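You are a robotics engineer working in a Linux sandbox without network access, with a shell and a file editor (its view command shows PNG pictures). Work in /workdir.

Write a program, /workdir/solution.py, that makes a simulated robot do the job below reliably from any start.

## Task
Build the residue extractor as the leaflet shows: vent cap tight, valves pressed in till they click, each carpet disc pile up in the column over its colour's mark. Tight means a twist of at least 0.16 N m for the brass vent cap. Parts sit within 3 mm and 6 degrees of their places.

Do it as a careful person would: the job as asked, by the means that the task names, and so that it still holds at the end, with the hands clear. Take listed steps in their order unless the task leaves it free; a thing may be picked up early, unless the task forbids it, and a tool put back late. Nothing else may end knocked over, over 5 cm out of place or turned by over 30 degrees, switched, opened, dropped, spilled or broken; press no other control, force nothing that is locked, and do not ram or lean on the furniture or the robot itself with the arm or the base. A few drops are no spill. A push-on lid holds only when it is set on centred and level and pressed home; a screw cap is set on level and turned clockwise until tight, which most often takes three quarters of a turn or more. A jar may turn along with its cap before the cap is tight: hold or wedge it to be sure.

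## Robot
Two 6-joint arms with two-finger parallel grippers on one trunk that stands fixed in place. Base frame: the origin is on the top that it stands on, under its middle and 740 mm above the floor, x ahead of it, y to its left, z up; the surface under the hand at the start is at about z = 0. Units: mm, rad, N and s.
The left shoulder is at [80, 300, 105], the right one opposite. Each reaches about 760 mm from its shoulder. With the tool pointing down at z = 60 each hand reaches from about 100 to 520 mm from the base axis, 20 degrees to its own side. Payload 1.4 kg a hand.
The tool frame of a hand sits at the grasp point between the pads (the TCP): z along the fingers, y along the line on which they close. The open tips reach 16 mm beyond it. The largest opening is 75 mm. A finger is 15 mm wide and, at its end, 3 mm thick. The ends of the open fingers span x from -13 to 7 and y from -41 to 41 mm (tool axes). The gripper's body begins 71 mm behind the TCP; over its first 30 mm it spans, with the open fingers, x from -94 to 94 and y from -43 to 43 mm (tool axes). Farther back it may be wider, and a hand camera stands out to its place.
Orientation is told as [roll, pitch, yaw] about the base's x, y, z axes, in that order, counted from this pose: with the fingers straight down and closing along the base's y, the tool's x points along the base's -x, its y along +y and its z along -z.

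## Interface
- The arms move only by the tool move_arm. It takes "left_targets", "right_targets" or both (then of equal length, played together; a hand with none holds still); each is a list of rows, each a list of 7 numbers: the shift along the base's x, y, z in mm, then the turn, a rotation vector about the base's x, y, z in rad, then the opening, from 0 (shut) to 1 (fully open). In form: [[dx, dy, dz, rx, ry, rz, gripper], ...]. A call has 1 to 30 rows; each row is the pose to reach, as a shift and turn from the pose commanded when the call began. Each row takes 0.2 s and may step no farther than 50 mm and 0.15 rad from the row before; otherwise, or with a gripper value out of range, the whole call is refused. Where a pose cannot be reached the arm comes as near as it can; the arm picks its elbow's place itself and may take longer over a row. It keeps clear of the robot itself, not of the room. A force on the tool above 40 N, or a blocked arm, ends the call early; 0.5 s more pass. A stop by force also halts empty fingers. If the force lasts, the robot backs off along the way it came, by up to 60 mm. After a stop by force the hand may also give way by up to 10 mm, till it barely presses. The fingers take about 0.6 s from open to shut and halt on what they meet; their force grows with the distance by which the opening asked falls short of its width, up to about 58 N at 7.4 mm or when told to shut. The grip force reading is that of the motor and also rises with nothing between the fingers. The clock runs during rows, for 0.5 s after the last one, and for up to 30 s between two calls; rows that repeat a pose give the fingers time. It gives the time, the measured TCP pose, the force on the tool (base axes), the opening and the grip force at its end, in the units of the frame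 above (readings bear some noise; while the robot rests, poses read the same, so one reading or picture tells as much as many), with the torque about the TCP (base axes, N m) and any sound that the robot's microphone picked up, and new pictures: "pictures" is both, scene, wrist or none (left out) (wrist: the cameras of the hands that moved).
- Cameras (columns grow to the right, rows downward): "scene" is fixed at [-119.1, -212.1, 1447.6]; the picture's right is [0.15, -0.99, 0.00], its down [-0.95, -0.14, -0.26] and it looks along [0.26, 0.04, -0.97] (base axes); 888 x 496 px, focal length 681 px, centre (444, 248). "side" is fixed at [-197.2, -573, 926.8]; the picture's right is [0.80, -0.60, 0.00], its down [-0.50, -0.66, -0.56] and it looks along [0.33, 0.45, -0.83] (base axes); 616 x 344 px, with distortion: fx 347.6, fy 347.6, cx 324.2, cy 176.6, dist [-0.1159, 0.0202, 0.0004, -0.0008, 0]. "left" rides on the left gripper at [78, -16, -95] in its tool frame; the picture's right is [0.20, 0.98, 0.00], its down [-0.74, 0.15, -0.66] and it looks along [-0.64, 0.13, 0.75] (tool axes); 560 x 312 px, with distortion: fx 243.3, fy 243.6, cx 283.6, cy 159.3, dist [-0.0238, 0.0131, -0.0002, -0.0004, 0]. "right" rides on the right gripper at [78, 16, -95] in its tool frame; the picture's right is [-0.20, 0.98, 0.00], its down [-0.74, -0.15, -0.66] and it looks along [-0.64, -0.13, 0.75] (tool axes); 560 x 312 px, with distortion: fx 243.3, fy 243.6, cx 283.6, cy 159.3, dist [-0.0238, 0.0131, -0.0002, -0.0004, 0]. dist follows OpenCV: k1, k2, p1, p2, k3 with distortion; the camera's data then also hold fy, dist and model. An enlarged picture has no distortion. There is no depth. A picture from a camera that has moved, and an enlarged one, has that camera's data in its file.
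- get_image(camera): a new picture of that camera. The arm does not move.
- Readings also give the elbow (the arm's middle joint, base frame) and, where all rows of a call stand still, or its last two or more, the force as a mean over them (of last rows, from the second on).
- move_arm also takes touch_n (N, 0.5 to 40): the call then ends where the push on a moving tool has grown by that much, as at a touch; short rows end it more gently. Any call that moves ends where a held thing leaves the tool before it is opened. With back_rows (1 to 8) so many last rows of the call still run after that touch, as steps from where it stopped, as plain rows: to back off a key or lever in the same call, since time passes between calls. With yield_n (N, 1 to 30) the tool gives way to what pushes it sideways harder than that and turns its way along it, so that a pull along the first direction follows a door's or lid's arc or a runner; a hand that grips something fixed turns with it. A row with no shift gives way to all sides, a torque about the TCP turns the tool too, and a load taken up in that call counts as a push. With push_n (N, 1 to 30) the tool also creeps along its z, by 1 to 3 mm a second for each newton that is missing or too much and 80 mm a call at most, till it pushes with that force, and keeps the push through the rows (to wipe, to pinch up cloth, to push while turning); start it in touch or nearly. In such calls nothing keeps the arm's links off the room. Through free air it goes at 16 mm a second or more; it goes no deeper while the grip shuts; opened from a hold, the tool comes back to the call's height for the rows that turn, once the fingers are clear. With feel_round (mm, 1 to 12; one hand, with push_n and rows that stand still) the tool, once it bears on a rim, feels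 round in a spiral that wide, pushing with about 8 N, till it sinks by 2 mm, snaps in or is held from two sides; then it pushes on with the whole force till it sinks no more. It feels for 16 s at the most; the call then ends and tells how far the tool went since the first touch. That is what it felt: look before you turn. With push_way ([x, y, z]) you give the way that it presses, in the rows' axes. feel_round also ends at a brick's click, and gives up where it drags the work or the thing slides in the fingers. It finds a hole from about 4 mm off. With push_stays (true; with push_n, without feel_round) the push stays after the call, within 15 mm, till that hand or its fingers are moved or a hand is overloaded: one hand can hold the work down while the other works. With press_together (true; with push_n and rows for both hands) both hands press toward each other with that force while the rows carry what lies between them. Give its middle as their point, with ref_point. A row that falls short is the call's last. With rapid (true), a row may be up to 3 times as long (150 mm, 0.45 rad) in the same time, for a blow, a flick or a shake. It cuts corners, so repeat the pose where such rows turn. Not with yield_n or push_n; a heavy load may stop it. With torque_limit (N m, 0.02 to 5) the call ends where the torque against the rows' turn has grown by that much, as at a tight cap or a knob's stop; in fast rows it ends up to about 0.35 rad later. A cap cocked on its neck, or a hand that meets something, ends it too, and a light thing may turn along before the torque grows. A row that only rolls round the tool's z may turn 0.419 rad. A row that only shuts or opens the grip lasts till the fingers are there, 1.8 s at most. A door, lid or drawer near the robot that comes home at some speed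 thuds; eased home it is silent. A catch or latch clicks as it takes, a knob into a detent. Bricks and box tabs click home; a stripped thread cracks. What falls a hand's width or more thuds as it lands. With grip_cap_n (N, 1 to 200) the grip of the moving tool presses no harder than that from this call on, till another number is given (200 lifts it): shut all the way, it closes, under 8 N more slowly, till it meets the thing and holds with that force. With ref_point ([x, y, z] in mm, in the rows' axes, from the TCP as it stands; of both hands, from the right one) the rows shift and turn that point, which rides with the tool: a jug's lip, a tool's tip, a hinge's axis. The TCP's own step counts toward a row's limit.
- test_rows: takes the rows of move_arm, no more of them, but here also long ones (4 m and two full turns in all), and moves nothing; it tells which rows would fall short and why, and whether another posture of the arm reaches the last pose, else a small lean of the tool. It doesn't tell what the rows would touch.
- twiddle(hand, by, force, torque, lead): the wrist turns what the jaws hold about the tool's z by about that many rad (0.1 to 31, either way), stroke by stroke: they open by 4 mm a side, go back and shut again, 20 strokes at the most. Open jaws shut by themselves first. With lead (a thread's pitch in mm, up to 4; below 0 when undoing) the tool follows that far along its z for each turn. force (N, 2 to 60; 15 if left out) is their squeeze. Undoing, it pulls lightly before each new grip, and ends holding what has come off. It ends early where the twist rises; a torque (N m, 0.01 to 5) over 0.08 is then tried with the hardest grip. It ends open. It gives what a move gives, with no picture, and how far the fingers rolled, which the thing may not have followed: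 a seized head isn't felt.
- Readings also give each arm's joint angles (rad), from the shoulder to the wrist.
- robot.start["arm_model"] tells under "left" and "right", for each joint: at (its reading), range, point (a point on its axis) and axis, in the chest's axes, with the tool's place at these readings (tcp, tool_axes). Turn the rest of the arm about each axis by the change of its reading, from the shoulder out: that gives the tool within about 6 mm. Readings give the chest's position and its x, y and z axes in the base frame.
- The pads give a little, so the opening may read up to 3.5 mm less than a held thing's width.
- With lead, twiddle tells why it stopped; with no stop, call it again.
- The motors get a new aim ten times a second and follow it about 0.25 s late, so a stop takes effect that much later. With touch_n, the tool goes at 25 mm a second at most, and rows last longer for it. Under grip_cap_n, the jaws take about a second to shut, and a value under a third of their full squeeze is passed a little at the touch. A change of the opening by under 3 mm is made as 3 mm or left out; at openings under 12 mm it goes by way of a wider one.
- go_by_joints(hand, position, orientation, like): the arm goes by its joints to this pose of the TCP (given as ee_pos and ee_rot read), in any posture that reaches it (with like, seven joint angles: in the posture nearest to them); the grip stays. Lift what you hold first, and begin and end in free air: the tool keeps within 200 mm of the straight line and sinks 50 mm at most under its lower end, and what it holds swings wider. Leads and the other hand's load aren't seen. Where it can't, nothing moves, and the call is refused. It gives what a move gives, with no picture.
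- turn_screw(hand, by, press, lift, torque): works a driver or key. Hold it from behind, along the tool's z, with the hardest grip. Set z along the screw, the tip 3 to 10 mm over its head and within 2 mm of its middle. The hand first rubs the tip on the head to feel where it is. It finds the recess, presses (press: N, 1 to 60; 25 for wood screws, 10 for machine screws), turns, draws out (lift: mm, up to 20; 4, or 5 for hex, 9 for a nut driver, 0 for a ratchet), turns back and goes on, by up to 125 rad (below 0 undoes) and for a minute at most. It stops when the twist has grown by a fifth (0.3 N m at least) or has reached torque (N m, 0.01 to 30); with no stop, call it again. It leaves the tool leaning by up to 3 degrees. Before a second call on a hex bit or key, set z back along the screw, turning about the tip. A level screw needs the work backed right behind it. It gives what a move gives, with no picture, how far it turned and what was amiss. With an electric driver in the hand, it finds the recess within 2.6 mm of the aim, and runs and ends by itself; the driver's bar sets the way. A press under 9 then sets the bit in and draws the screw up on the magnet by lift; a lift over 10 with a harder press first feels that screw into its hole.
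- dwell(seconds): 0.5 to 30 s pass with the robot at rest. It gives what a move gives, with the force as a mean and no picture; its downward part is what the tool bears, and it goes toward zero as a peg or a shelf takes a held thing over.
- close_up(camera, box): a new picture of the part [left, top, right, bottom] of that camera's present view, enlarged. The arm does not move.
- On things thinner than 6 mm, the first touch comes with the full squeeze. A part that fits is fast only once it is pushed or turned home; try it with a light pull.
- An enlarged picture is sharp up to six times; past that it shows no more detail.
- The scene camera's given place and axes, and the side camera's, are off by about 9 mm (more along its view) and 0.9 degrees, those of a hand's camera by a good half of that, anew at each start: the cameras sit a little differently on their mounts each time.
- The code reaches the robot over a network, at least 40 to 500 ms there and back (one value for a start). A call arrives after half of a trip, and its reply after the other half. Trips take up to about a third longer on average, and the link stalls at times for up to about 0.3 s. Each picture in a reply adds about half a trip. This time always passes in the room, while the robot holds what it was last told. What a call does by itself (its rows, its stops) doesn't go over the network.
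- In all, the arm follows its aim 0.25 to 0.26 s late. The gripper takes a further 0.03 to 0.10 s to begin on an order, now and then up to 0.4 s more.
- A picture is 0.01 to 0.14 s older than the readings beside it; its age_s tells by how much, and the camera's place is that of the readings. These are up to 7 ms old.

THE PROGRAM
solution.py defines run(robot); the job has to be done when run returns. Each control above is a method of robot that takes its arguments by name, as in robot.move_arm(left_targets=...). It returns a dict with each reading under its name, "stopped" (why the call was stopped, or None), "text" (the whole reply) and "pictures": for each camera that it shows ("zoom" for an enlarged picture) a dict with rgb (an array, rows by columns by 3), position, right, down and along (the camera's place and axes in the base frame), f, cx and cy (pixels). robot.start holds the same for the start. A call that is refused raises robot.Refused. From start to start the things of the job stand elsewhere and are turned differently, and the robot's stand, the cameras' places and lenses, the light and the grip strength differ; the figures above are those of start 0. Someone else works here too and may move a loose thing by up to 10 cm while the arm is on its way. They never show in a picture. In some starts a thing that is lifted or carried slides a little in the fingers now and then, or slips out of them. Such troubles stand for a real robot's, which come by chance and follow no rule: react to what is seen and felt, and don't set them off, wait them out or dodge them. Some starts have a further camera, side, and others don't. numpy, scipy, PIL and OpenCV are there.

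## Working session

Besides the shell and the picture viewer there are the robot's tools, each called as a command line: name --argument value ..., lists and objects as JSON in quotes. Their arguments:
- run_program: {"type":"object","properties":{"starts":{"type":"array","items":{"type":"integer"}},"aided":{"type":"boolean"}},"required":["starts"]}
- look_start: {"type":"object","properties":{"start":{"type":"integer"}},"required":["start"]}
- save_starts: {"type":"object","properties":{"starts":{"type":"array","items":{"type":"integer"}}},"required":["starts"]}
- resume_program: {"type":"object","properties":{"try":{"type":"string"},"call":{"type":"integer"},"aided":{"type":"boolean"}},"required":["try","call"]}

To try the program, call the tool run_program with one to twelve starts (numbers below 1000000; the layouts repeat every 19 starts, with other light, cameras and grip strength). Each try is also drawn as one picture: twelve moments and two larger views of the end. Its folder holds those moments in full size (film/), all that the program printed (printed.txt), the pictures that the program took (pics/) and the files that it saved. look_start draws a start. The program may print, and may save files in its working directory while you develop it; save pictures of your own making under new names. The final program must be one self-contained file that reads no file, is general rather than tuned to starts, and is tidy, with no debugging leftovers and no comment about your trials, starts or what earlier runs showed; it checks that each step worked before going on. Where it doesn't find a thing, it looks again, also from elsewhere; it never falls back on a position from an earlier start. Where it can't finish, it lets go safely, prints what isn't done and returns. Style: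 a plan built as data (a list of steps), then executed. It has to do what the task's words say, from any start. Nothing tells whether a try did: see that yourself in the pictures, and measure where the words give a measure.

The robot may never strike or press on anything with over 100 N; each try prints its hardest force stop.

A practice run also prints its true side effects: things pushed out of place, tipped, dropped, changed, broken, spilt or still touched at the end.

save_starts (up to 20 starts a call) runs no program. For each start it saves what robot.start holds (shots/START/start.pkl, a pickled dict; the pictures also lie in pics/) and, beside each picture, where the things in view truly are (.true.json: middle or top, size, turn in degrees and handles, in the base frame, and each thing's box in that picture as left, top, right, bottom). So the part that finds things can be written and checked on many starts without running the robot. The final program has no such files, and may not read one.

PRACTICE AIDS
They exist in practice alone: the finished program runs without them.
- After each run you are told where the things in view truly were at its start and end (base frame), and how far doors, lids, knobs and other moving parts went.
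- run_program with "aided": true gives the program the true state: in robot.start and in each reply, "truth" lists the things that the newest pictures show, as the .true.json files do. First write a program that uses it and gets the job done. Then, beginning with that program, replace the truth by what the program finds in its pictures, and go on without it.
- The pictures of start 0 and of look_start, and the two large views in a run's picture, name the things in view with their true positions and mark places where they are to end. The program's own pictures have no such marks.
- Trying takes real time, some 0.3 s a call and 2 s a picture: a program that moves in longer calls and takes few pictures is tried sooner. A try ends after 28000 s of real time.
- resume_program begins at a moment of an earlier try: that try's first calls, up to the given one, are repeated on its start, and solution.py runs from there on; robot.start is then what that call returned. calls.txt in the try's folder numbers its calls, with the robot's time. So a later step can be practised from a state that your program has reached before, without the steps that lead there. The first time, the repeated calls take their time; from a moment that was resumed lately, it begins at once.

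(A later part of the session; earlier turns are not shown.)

View /workdir/v/s0.png

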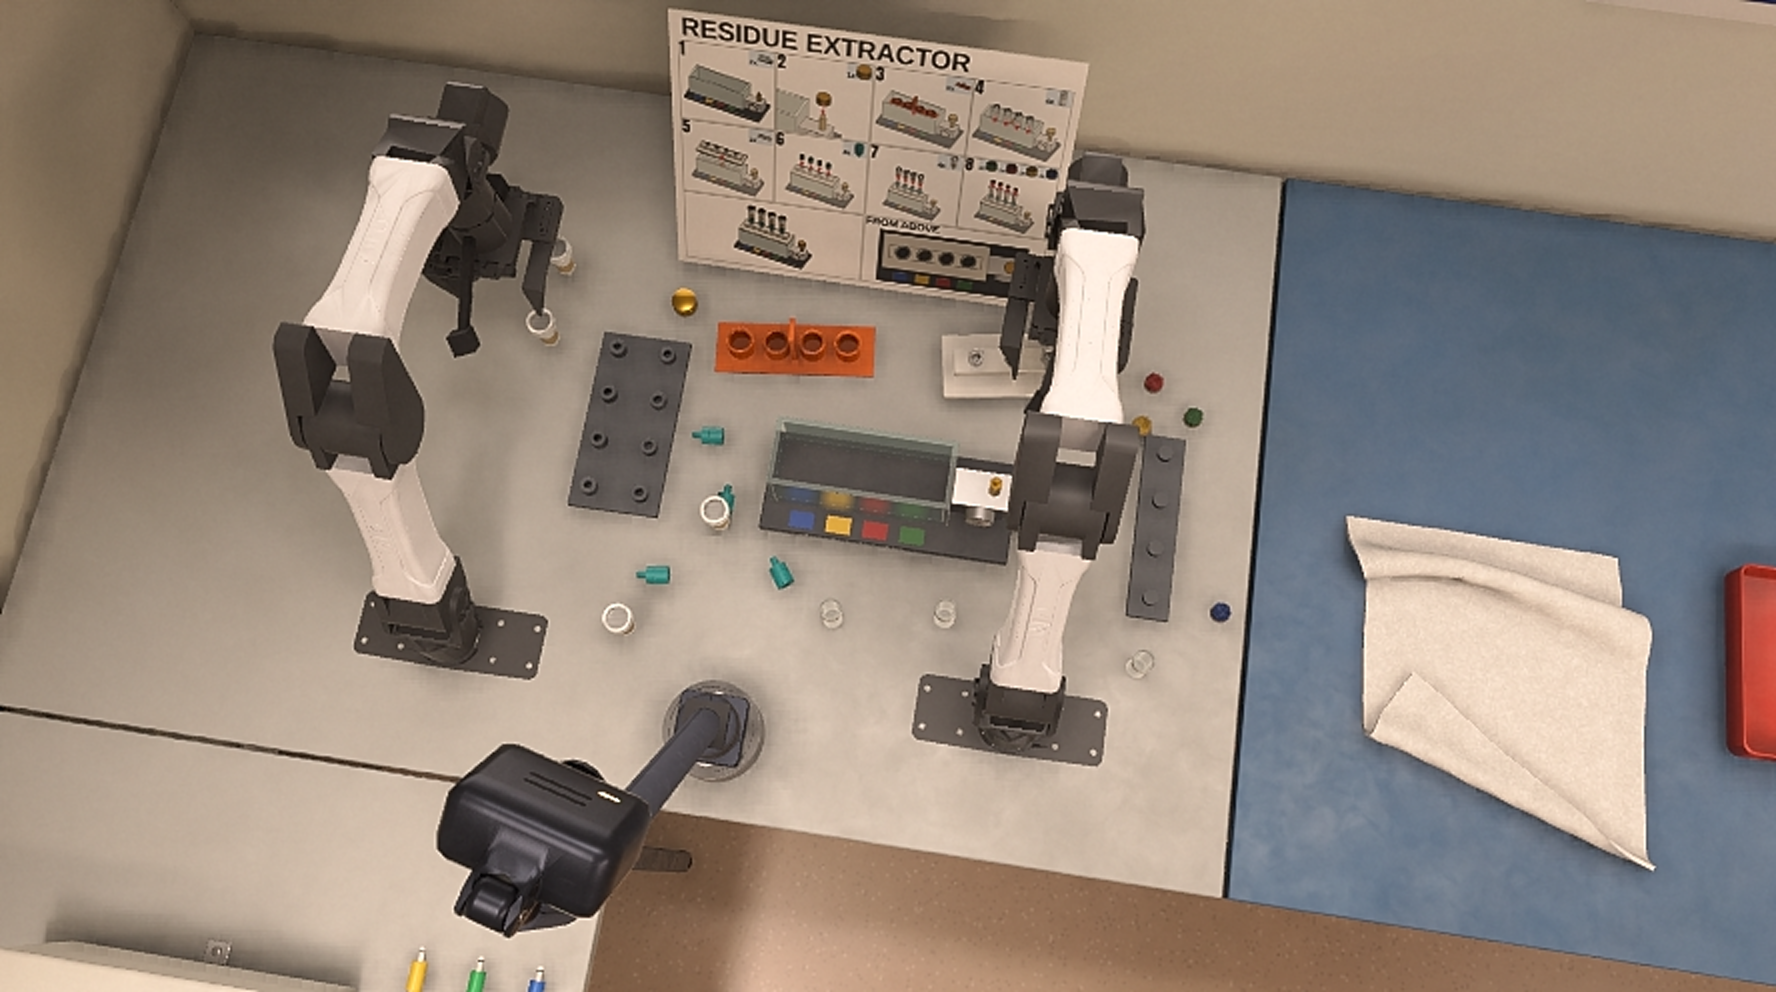

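```bash
cd /workdir; python3 -c "
import pickle,cv2,numpy as np
ims=[pickle.load(open(f'shots/{s}/start.pkl','rb'))['pictures']['scene']['rgb'][:,:,::-1] for s in range(19)]
print([i.shape for i in ims])
ims=[cv2.resize(i,(888,496)) for i in ims]
ims+= [np.zeros_like(ims[0])]*5
for k in range(3):
    a=ims[1+k*6:1+k*6+6]
    cv2.imwrite(f'v/m{k}.png',np.vstack([np.hstack(a[0:2]),np.hstack(a[2:4]),np.hstack(a[4:6])]))
for s in range(19):
    d=pickle.load(open(f'shots/{s}/start.pkl','rb'))
    print(s,list(d['pictures']),d['pictures']['scene']['position'],d['pictures']['scene']['along'],d['pictures']['scene']['f'],d['left_ee_pos'],d['right_ee_pos'],d['chest position'],d['left_ee_rot'], d['pictures']['left']['f'], d['pictures']['left']['rgb'].shape)
"
cat > solution.py <<'E'
import numpy as np, cv2
def run(robot):
    def save(n,r,c='zoom'):
        cv2.imwrite(n+'.png',r['pictures'][c]['rgb'][:,:,::-1])
        print(n,{a:(b.shape if a=='rgb' else b) for a,b in r['pictures'][c].items()})
    r=robot.move_arm(right_targets=[[-10*i,-35*i,15*i,0,0,0,1] for i in range(1,7)],left_targets=[[-10*i,20*i,15*i,0,0,0,1] for i in range(1,7)],pictures='both')
    print(r['text'])
    save('z0',robot.close_up(camera='scene',box=[325,0,555,155]))
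    save('z1',robot.close_up(camera='scene',box=[330,15,450,82]))
    save('z2',robot.close_up(camera='scene',box=[430,25,550,92]))
    save('z3',robot.close_up(camera='scene',box=[330,55,450,135]))
    save('z4',robot.close_up(camera='scene',box=[425,70,545,155]))
    save('z5',robot.close_up(camera='scene',box=[370,200,520,290]))
    save('z6',robot.close_up(camera='scene',box=[270,140,450,270]))
    save('z7',robot.close_up(camera='scene',box=[460,150,620,250]))
E
```

```text
[(496, 888, 3), (496, 888, 3), (496, 888, 3), (496, 888, 3), (496, 888, 3), (496, 888, 3), (496, 888, 3), (496, 888, 3), (496, 888, 3), (496, 888, 3), (496, 888, 3), (496, 888, 3), (496, 888, 3), (496, 888, 3), (496, 888, 3), (496, 888, 3), (496, 888, 3), (496, 888, 3), (496, 888, 3)]
0 ['scene', 'right', 'left', 'side'] [-119.1 -212.1 1447.6] [ 0.2575  0.0387 -0.9655] 681.4 [399.8, 291.9, 114.4] [399.4, -292.7, 123.0] [0.0, -0.1, 105.1] [-0.024, -0.003, 0.005] 243.3 (312, 560, 3)
1 ['scene', 'right', 'left', 'side'] [ 231.3 -193.2 1095.8] [ 0.0497  0.0493 -0.9975] 518.7 [399.3, 292.2, 115.7] [399.7, -293.1, 122.2] [0.2, 0.1, 104.9] [-0.017, -0.005, 0.009] 243.3 (312, 560, 3)
2 ['scene', 'right', 'left', 'side'] [ -61.1 -265.8 1163.7] [ 0.2335 -0.0098 -0.9723] 589.0 [399.1, 292.5, 124.5] [400.1, -293.1, 126.0] [-0.2, 0.0, 105.0] [-0.023, 0.001, 0.007] 243.3 (312, 560, 3)
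3 ['scene', 'right', 'left', 'side'] [ 104.2 -182.9 1124.6] [ 0.1823  0.0462 -0.9822] 681.4 [399.6, 291.8, 114.8] [399.0, -293.2, 122.2] [-0.0, 0.0, 105.0] [-0.023, -0.002, 0.007] 243.3 (312, 560, 3)
4 ['scene', 'right', 'left', 'side'] [  -5.2 -115.1 1173.5] [ 0.2487 -0.0586 -0.9668] 609.1 [400.6, 292.9, 114.4] [186.8, -626.1, 117.1] [0.1, 0.1, 105.0] [-0.018, -0.005, 0.01] 243.3 (312, 560, 3)
5 ['scene', 'right', 'left', 'side'] [ 331.2 -222.3 1432.4] [-0.0767  0.1607 -0.984 ] 630.0 [399.6, 291.4, 114.7] [400.7, -292.7, 122.2] [-0.0, 0.1, 105.0] [-0.023, -0.002, 0.009] 243.3 (312, 560, 3)
6 ['scene', 'right', 'left', 'side'] [   8.6   64.2 1056.1] [ 0.1565 -0.0873 -0.9838] 544.2 [396.6, 293.0, 124.3] [400.1, -293.2, 122.7] [-0.1, 0.0, 104.8] [-0.016, 0.007, 0.009] 243.3 (312, 560, 3)
7 ['scene', 'right', 'left', 'side'] [-234.9 -823.3 1079.8] [ 0.3531  0.5896 -0.7264] 681.4 [399.7, 291.9, 114.8] [399.2, -291.9, 122.4] [0.1, -0.0, 105.1] [-0.023, -0.003, 0.012] 243.3 (312, 560, 3)
8 ['scene', 'right', 'left', 'side'] [ 614.6 -207.6 1024.8] [-0.3333  0.0762 -0.9397] 562.5 [398.2, 292.6, 106.3] [400.3, -293.0, 124.0] [0.1, -0.2, 104.8] [-0.017, 0.002, 0.004] 243.3 (312, 560, 3)
9 ['scene', 'right', 'left', 'side'] [  83.1   79.8 1055.1] [ 0.2049 -0.1681 -0.9642] 558.0 [399.1, 292.0, 115.1] [398.7, -292.9, 122.0] [-0.0, -0.0, 104.9] [-0.023, 0.0, 0.005] 243.3 (312, 560, 3)
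10 ['scene', 'right', 'left', 'side'] [ 265.1 -421.5 1099.6] [-0.0264  0.1582 -0.9871] 495.7 [399.9, 292.3, 115.3] [400.6, -292.2, 122.3] [0.0, -0.1, 105.0] [-0.021, -0.005, 0.01] 243.3 (312, 560, 3)
11 ['scene', 'right', 'left', 'side'] [-153.8 -152.2 1197.7] [ 0.3145 -0.0356 -0.9486] 654.1 [399.6, 292.9, 114.7] [400.1, -292.9, 123.1] [0.0, -0.1, 105.1] [-0.017, -0.002, 0.009] 243.3 (312, 560, 3)
12 ['scene', 'right', 'left', 'side'] [ -99.2  -61.3 1381. ] [ 0.2427 -0.0274 -0.9697] 681.4 [399.3, 292.3, 115.3] [400.1, -292.2, 122.2] [-0.0, -0.0, 104.9] [-0.021, 0.0, 0.007] 243.3 (312, 560, 3)
13 ['scene', 'right', 'left', 'side'] [ -98.3 -183.  1409.5] [ 0.2434  0.0699 -0.9674] 681.4 [398.7, 291.2, 116.4] [399.1, -293.6, 123.5] [-0.0, 0.0, 104.8] [-0.021, 0.002, 0.007] 243.3 (312, 560, 3)
14 ['scene', 'right', 'left', 'side'] [ -36.6  -89.3 1154. ] [ 0.3171 -0.1755 -0.932 ] 681.4 [399.3, 292.9, 115.1] [400.0, -292.1, 121.8] [0.0, -0.0, 105.0] [-0.016, 0.0, 0.01] 243.3 (312, 560, 3)
15 ['scene', 'right', 'left', 'side'] [-7.0000e-01  1.2970e+02  1.0994e+03] [ 0.3023 -0.167  -0.9385] 678.4 [399.1, 292.2, 115.3] [401.2, -292.6, 121.9] [0.1, -0.0, 105.1] [-0.016, -0.002, 0.009] 243.3 (312, 560, 3)
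16 ['scene', 'right', 'left', 'side'] [ -21.6 -301.4 1096.8] [ 0.2538  0.0899 -0.9631] 598.1 [400.1, 293.1, 116.3] [180.6, -528.7, 123.6] [-0.2, -0.2, 105.0] [-0.017, -0.003, 0.009] 243.3 (312, 560, 3)
17 ['scene', 'right', 'left', 'side'] [ 190.4 -293.  1100.7] [ 0.1919  0.0083 -0.9814] 526.7 [390.1, 219.7, 124.5] [400.6, -292.4, 122.6] [-0.1, 0.2, 105.0] [-0.017, -0.002, -0.009] 243.3 (312, 560, 3)
18 ['scene', 'right', 'left', 'side'] [ 267.6 -556.3 1382.9] [-0.0745  0.2721 -0.9594] 681.4 [398.4, 292.9, 112.2] [399.5, -292.1, 122.1] [0.1, 0.1, 105.0] [-0.017, 0.004, 0.009] 243.3 (312, 560, 3)
```

run_program --starts '[0]' --aided true

```text
start 0: the program ran to its end; ended at 3 s after 9 calls; force stops 0; side effects: none; picture: runs/002_start0/film.png
truly, at the start (base frame, mm): orange vial rack middle [435.0, -8.0, 31.0], turned -83.0 degrees; white extractor lid middle [452.0, -270.0, 21.0], turned -80.0 degrees; collecting vial middle [157.0, -217.0, 28.0], turned -144.0 degrees; filter column middle [489.0, 264.0, 34.0], turned -159.0 degrees; blue carpet disc middle [206.0, -507.0, 7.0], turned -50.0 degrees; collecting vial middle [134.0, -425.0, 28.0], turned 143.0 degrees; filter column middle [402.0, 263.0, 34.0], turned 126.0 degrees; yellow carpet disc middle [401.0, -402.0, 10.0], turned -180.0 degrees; collecting vial middle [139.0, -99.0, 28.0], turned 180.0 degrees; filter column middle [222.0, 36.0, 34.0], turned -166.0 degrees; red carpet disc middle [454.0, -411.0, 7.0], turned -65.0 degrees; collecting vial middle [244.0, -337.0, 28.0], turned -111.0 degrees; filter column middle [95.0, 114.0, 34.0], turned 6.0 degrees; green carpet disc middle [420.0, -458.0, 7.0], turned 37.0 degrees; teal flow valve middle [179.0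, -35.0, 10.0], turned -144.0 degrees; teal flow valve middle [318.0, 69.0, 10.0], turned -85.0 degrees
truly, at the end (base frame, mm): orange vial rack middle [435.0, -8.0, 31.0], turned -83.0 degrees; white extractor lid middle [452.0, -270.0, 21.0], turned -80.0 degrees; collecting vial middle [157.0, -217.0, 28.0], turned -144.0 degrees; filter column middle [489.0, 264.0, 34.0], turned -159.0 degrees; blue carpet disc middle [206.0, -507.0, 7.0], turned -50.0 degrees; collecting vial middle [134.0, -425.0, 28.0], turned 143.0 degrees; filter column middle [402.0, 263.0, 34.0], turned 126.0 degrees; yellow carpet disc middle [401.0, -402.0, 10.0], turned -180.0 degrees; collecting vial middle [139.0, -99.0, 28.0], turned 180.0 degrees; filter column middle [222.0, 36.0, 34.0], turned -166.0 degrees; red carpet disc middle [454.0, -411.0, 7.0], turned -65.0 degrees; collecting vial middle [244.0, -337.0, 28.0], turned -111.0 degrees; filter column middle [95.0, 114.0, 34.0], turned 6.0 degrees; green carpet disc middle [420.0, -458.0, 7.0], turned 37.0 degrees; teal flow valve middle [179.0, -35.0, 10.0], turned -144.0 degrees; teal flow valve middle [318.0, 69.0, 10.0], turned -85.0 degrees
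-0.183]
right_elbow: [186.1, -327.0, 346.0]
right hand out of reach, approached as far as the arm can: row 3 (row 3: joint 4 at its end (1 is at the shoulder); short by 27.0 mm and 0.0 rad)
left joints allow a turn about the tool's z of: [1.92, -2.269]
right joints allow a turn about the tool's z of: [2.269, -1.92]
chest position: [0.0, -0.1, 105.1]
chest axes: [[1.0, 0.0, 0.0], [0.0, 1.0, 0.0], [0.0, 0.0, 1.0]]
z0 {'position': array([-119.1, -212.1, 1447.6]), 'right': array([ 0.1485, -0.9889,  0.    ]), 'down': array([-0.9548, -0.1434, -0.2604]), 'along': array([ 0.2575,  0.0387, -0.9655]), 'f': 2180.4, 'cx': 456.8, 'cy': 793.6, 'age_s': 0.049, 'rgb': (496, 888, 3)}
z1 {'position': array([-119.1, -212.1, 1447.6]), 'right': array([ 0.1485, -0.9889,  0.    ]), 'down': array([-0.9548, -0.1434, -0.2604]), 'along': array([ 0.2575,  0.0387, -0.9655]), 'f': 5042.2, 'cx': 843.6, 'cy': 1724.3, 'age_s': 0.053, 'rgb': (496, 888, 3)}
z2 {'position': array([-119.1, -212.1, 1447.6]), 'right': array([ 0.1485, -0.9889,  0.    ]), 'down': array([-0.9548, -0.1434, -0.2604]), 'along': array([ 0.2575,  0.0387, -0.9655]), 'f': 5042.2, 'cx': 103.6, 'cy': 1650.3, 'age_s': 0.043, 'rgb': (496, 888, 3)}
z3 {'position': array([-119.1, -212.1, 1447.6]), 'right': array([ 0.1485, -0.9889,  0.    ]), 'down': array([-0.9548, -0.1434, -0.2604]), 'along': array([ 0.2575,  0.0387, -0.9655]), 'f': 4224.5, 'cx': 778.8, 'cy': 1196.6, 'age_s': 0.047, 'rgb': (496, 888, 3)}
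z4 {'position': array([-119.1, -212.1, 1447.6]), 'right': array([ 0.1485, -0.9889,  0.    ]), 'down': array([-0.9548, -0.1434, -0.2604]), 'along': array([ 0.2575,  0.0387, -0.9655]), 'f': 3976.0, 'cx': 204.8, 'cy': 1038.7, 'age_s': 0.051, 'rgb': (496, 888, 3)}
z5 {'position': array([-119.1, -212.1, 1447.6]), 'right': array([ 0.1485, -0.9889,  0.    ]), 'down': array([-0.9548, -0.1434, -0.2604]), 'along': array([ 0.2575,  0.0387, -0.9655]), 'f': 3755.1, 'cx': 438.5, 'cy': 264.5, 'age_s': 0.055, 'rgb': (496, 888, 3)}
z6 {'position': array([-119.1, -212.1, 1447.6]), 'right': array([ 0.1485, -0.9889,  0.    ]), 'down': array([-0.9548, -0.1434, -0.2604]), 'along': array([ 0.2575,  0.0387, -0.9655]), 'f': 2599.7, 'cx': 764.5, 'cy': 412.1, 'age_s': 0.035, 'rgb': (496, 888, 3)}
z7 {'position': array([-119.1, -212.1, 1447.6]), 'right': array([ 0.1485, -0.9889,  0.    ]), 'down': array([-0.9548, -0.1434, -0.2604]), 'along': array([ 0.2575,  0.0387, -0.9655]), 'f': 3379.6, 'cx': -32.2, 'cy': 486.1, 'age_s': 0.029, 'rgb': (496, 888, 3)}
```

View /workdir/v/m0.png

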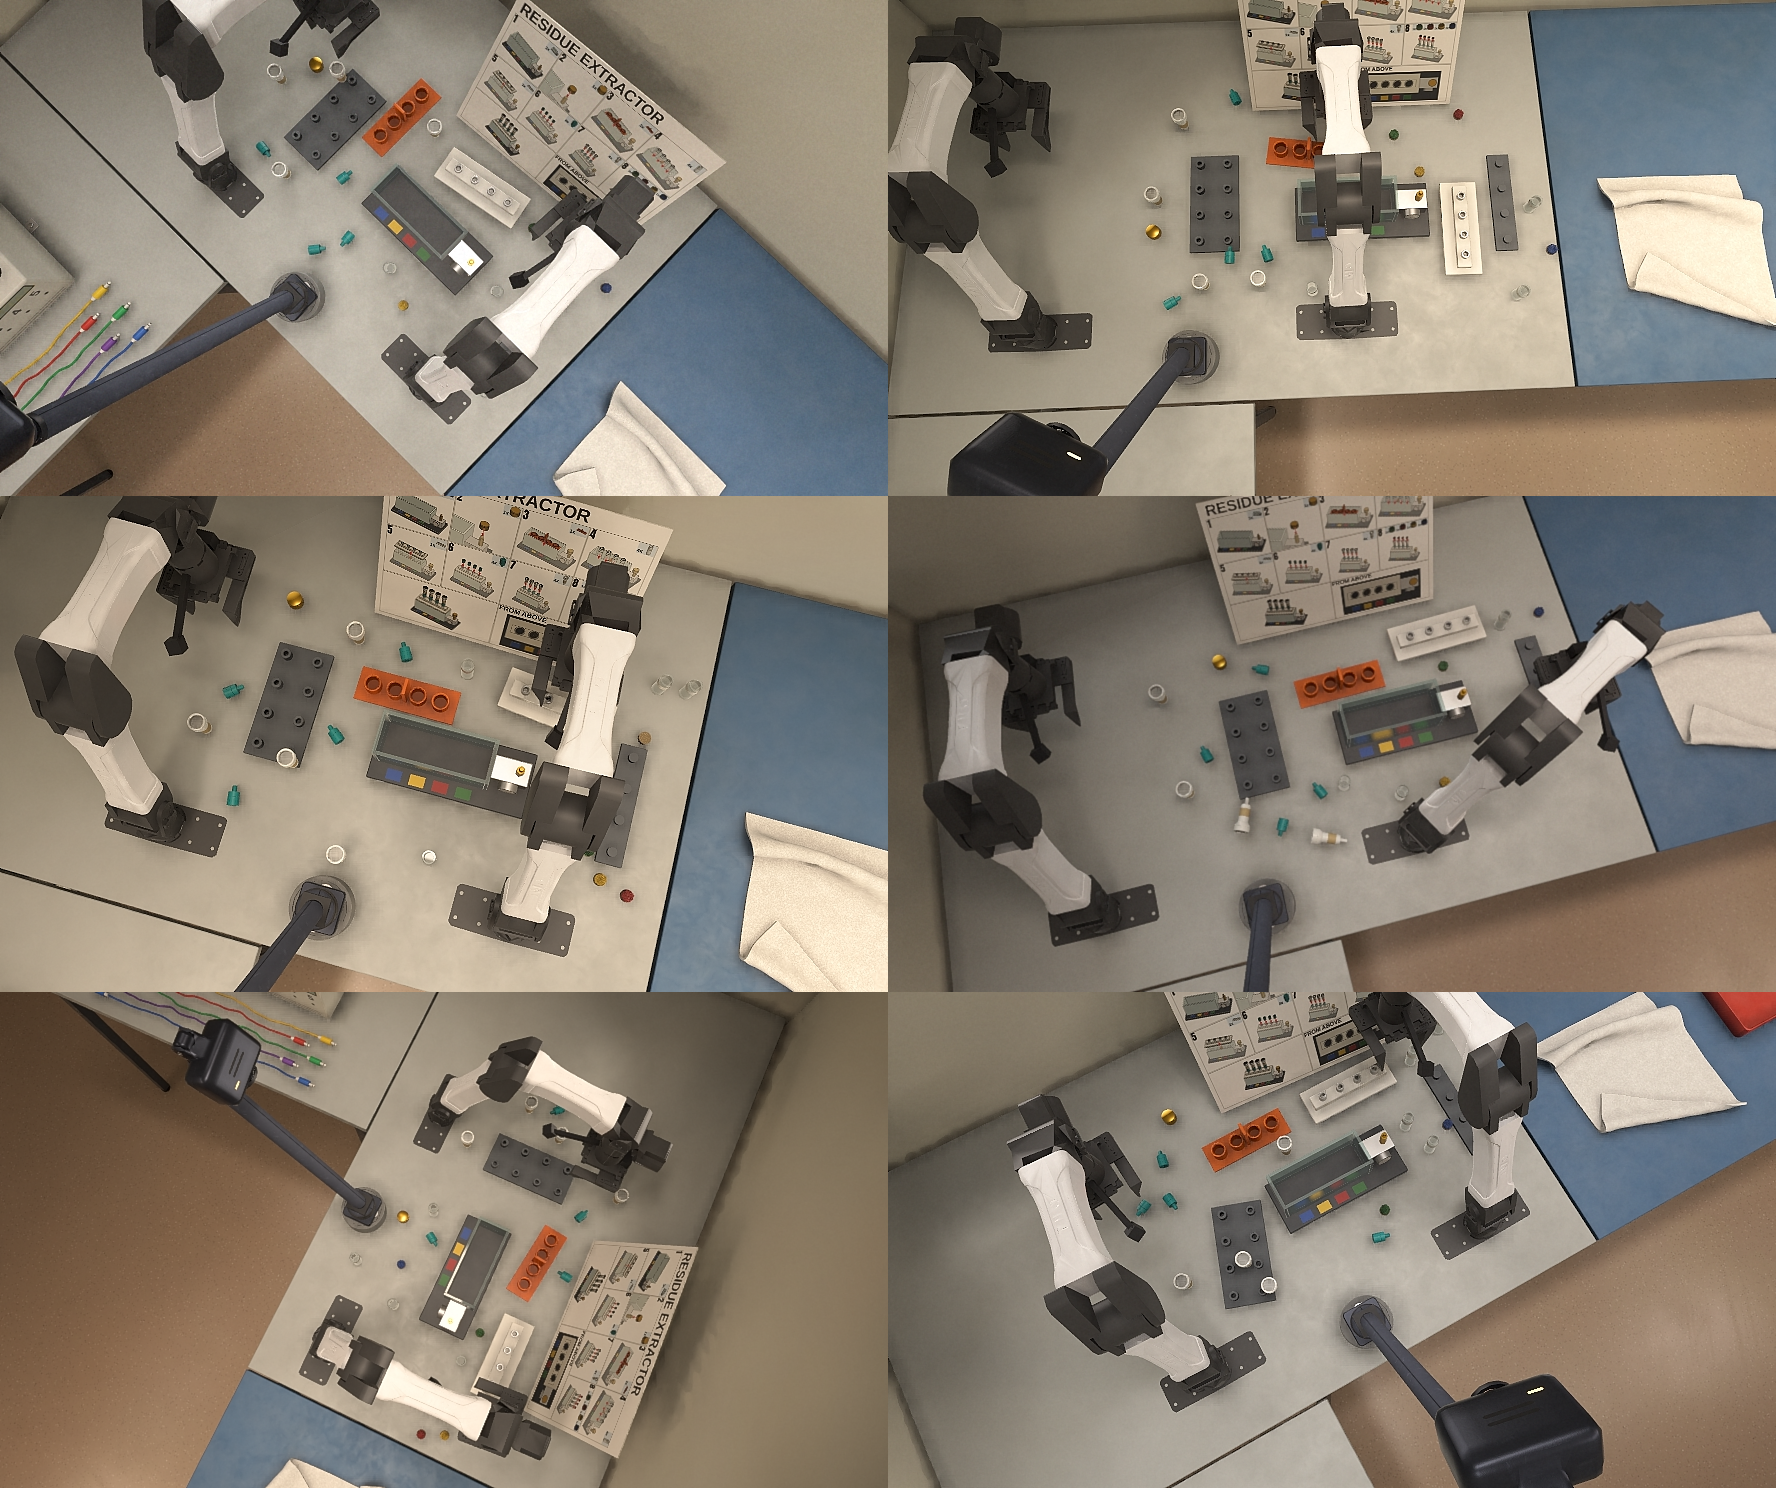

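```bash
cd /workdir; ls -R runs/002_start0; cd runs/002_start0; cat calls.txt; cat printed.txt | head -30; python3 -c "
import cv2,numpy as np
z=[cv2.imread(f'z{i}.png') for i in range(8)]
cv2.imwrite('/workdir/v/a.png',np.vstack([np.hstack(z[1:3]),np.hstack(z[3:5])]))
cv2.imwrite('/workdir/v/b.png',np.vstack([np.hstack([z[0],z[5]]),np.hstack(z[6:8])]))
"
```

```text
runs/002_start0:
calls.txt
film
film.png
pics
printed.txt
solution.py
z0.png
z1.png
z2.png
z3.png
z4.png
z5.png
z6.png
z7.png

runs/002_start0/film:
00_0s.png
01_0s.png
02_0s.png
03_1s.png
04_1s.png
05_1s.png
06_1s.png
07_1s.png
08_1s.png
09_3s.png
10_3s.png
11_3s.png

runs/002_start0/pics:
000_left.json
000_left.png
000_right.json
000_right.png
000_scene.json
000_scene.png
000_side.json
000_side.png
001_left.json
001_left.png
001_right.json
001_right.png
001_scene.json
001_scene.png
002_zoom.json
002_zoom.png
003_zoom.json
003_zoom.png
004_zoom.json
004_zoom.png
005_zoom.json
005_zoom.png
006_zoom.json
006_zoom.png
007_zoom.json
007_zoom.png
008_zoom.json
008_zoom.png
009_zoom.json
009_zoom.png
1 1.2 s move_arm
2 1.4 s close_up
3 1.6 s close_up
4 1.8 s close_up
5 2.0 s close_up
6 2.1 s close_up
7 2.3 s close_up
8 2.5 s close_up
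9 2.7 s close_up
time_s: 1.2
left_ee_pos: [374.3, 350.2, 147.7]
left_ee_rot: [-0.024, 0.009, 0.024]
left_force: [0.4, -1.5, -2.8]
left_moment: [0.0, -0.13, 0.06]
left_opening: 74.9
left_finger_force: 0.1
left_joint angles: [-0.154, 0.368, 0.0, 1.299, 1.487, 1.548, -0.127]
left_elbow: [173.9, 316.9, 351.2]
right_ee_pos: [379.8, -374.8, 144.3]
right_ee_rot: [0.019, 0.024, -0.03]
right_force: [1.4, -0.4, -2.2]
right_moment: [-0.07, -0.1, -0.05]
right_opening: 74.9
right_finger_force: 0.2
right_joint angles: [-0.213, 0.424, 0.0, 1.236, 1.508, 1.557, -0.183]
right_elbow: [186.1, -327.0, 346.0]
right hand out of reach, approached as far as the arm can: row 3 (row 3: joint 4 at its end (1 is at the shoulder); short by 27.0 mm and 0.0 rad)
left joints allow a turn about the tool's z of: [1.92, -2.269]
right joints allow a turn about the tool's z of: [2.269, -1.92]
chest position: [0.0, -0.1, 105.1]
chest axes: [[1.0, 0.0, 0.0], [0.0, 1.0, 0.0], [0.0, 0.0, 1.0]]
z0 {'position': array([-119.1, -212.1, 1447.6]), 'right': array([ 0.1485, -0.9889,  0.    ]), 'down': array([-0.9548, -0.1434, -0.2604]), 'along': array([ 0.2575,  0.0387, -0.9655]), 'f': 2180.4, 'cx': 456.8, 'cy': 793.6, 'age_s': 0.049, 'rgb': (496, 888, 3)}
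z1 {'position': array([-119.1, -212.1, 1447.6]), 'right': array([ 0.1485, -0.9889,  0.    ]), 'down': array([-0.9548, -0.1434, -0.2604]), 'along': array([ 0.2575,  0.0387, -0.9655]), 'f': 5042.2, 'cx': 843.6, 'cy': 1724.3, 'age_s': 0.053, 'rgb': (496, 888, 3)}
z2 {'position': array([-119.1, -212.1, 1447.6]), 'right': array([ 0.1485, -0.9889,  0.    ]), 'down': array([-0.9548, -0.1434, -0.2604]), 'along': array([ 0.2575,  0.0387, -0.9655]), 'f': 5042.2, 'cx': 103.6, 'cy': 1650.3, 'age_s': 0.043, 'rgb': (496, 888, 3)}
z3 {'position': array([-119.1, -212.1, 1447.6]), 'right': array([ 0.1485, -0.9889,  0.    ]), 'down': array([-0.9548, -0.1434, -0.2604]), 'along': array([ 0.2575,  0.0387, -0.9655]), 'f': 4224.5, 'cx': 778.8, 'cy': 1196.6, 'age_s': 0.047, 'rgb': (496, 888, 3)}
z4 {'position': array([-119.1, -212.1, 1447.6]), 'right': array([ 0.1485, -0.9889,  0.    ]), 'down': array([-0.9548, -0.1434, -0.2604]), 'along': array([ 0.2575,  0.0387, -0.9655]), 'f': 3976.0, 'cx': 204.8, 'cy': 1038.7, 'age_s': 0.051, 'rgb': (496, 888, 3)}
z5 {'position': array([-119.1, -212.1, 1447.6]), 'right': array([ 0.1485, -0.9889,  0.    ]), 'down': array([-0.9548, -0.1434, -0.2604]), 'along': array([ 0.2575,  0.0387, -0.9655]), 'f': 3755.1, 'cx': 438.5, 'cy': 264.5, 'age_s': 0.055, 'rgb': (496, 888, 3)}
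z6 {'position': array([-119.1, -212.1, 1447.6]), 'right': array([ 0.1485, -0.9889,  0.    ]), 'down': array([-0.9548, -0.1434, -0.2604]), 'along': array([ 0.2575,  0.0387, -0.9655]), 'f': 2599.7, 'cx': 764.5, 'cy': 412.1, 'age_s': 0.035, 'rgb': (496, 888, 3)}
z7 {'position': array([-119.1, -212.1, 1447.6]), 'right': array([ 0.1485, -0.9889,  0.    ]), 'down': array([-0.9548, -0.1434, -0.2604]), 'along': array([ 0.2575,  0.0387, -0.9655]), 'f': 3379.6, 'cx': -32.2, 'cy': 486.1, 'age_s': 0.029, 'rgb': (496, 888, 3)}
```

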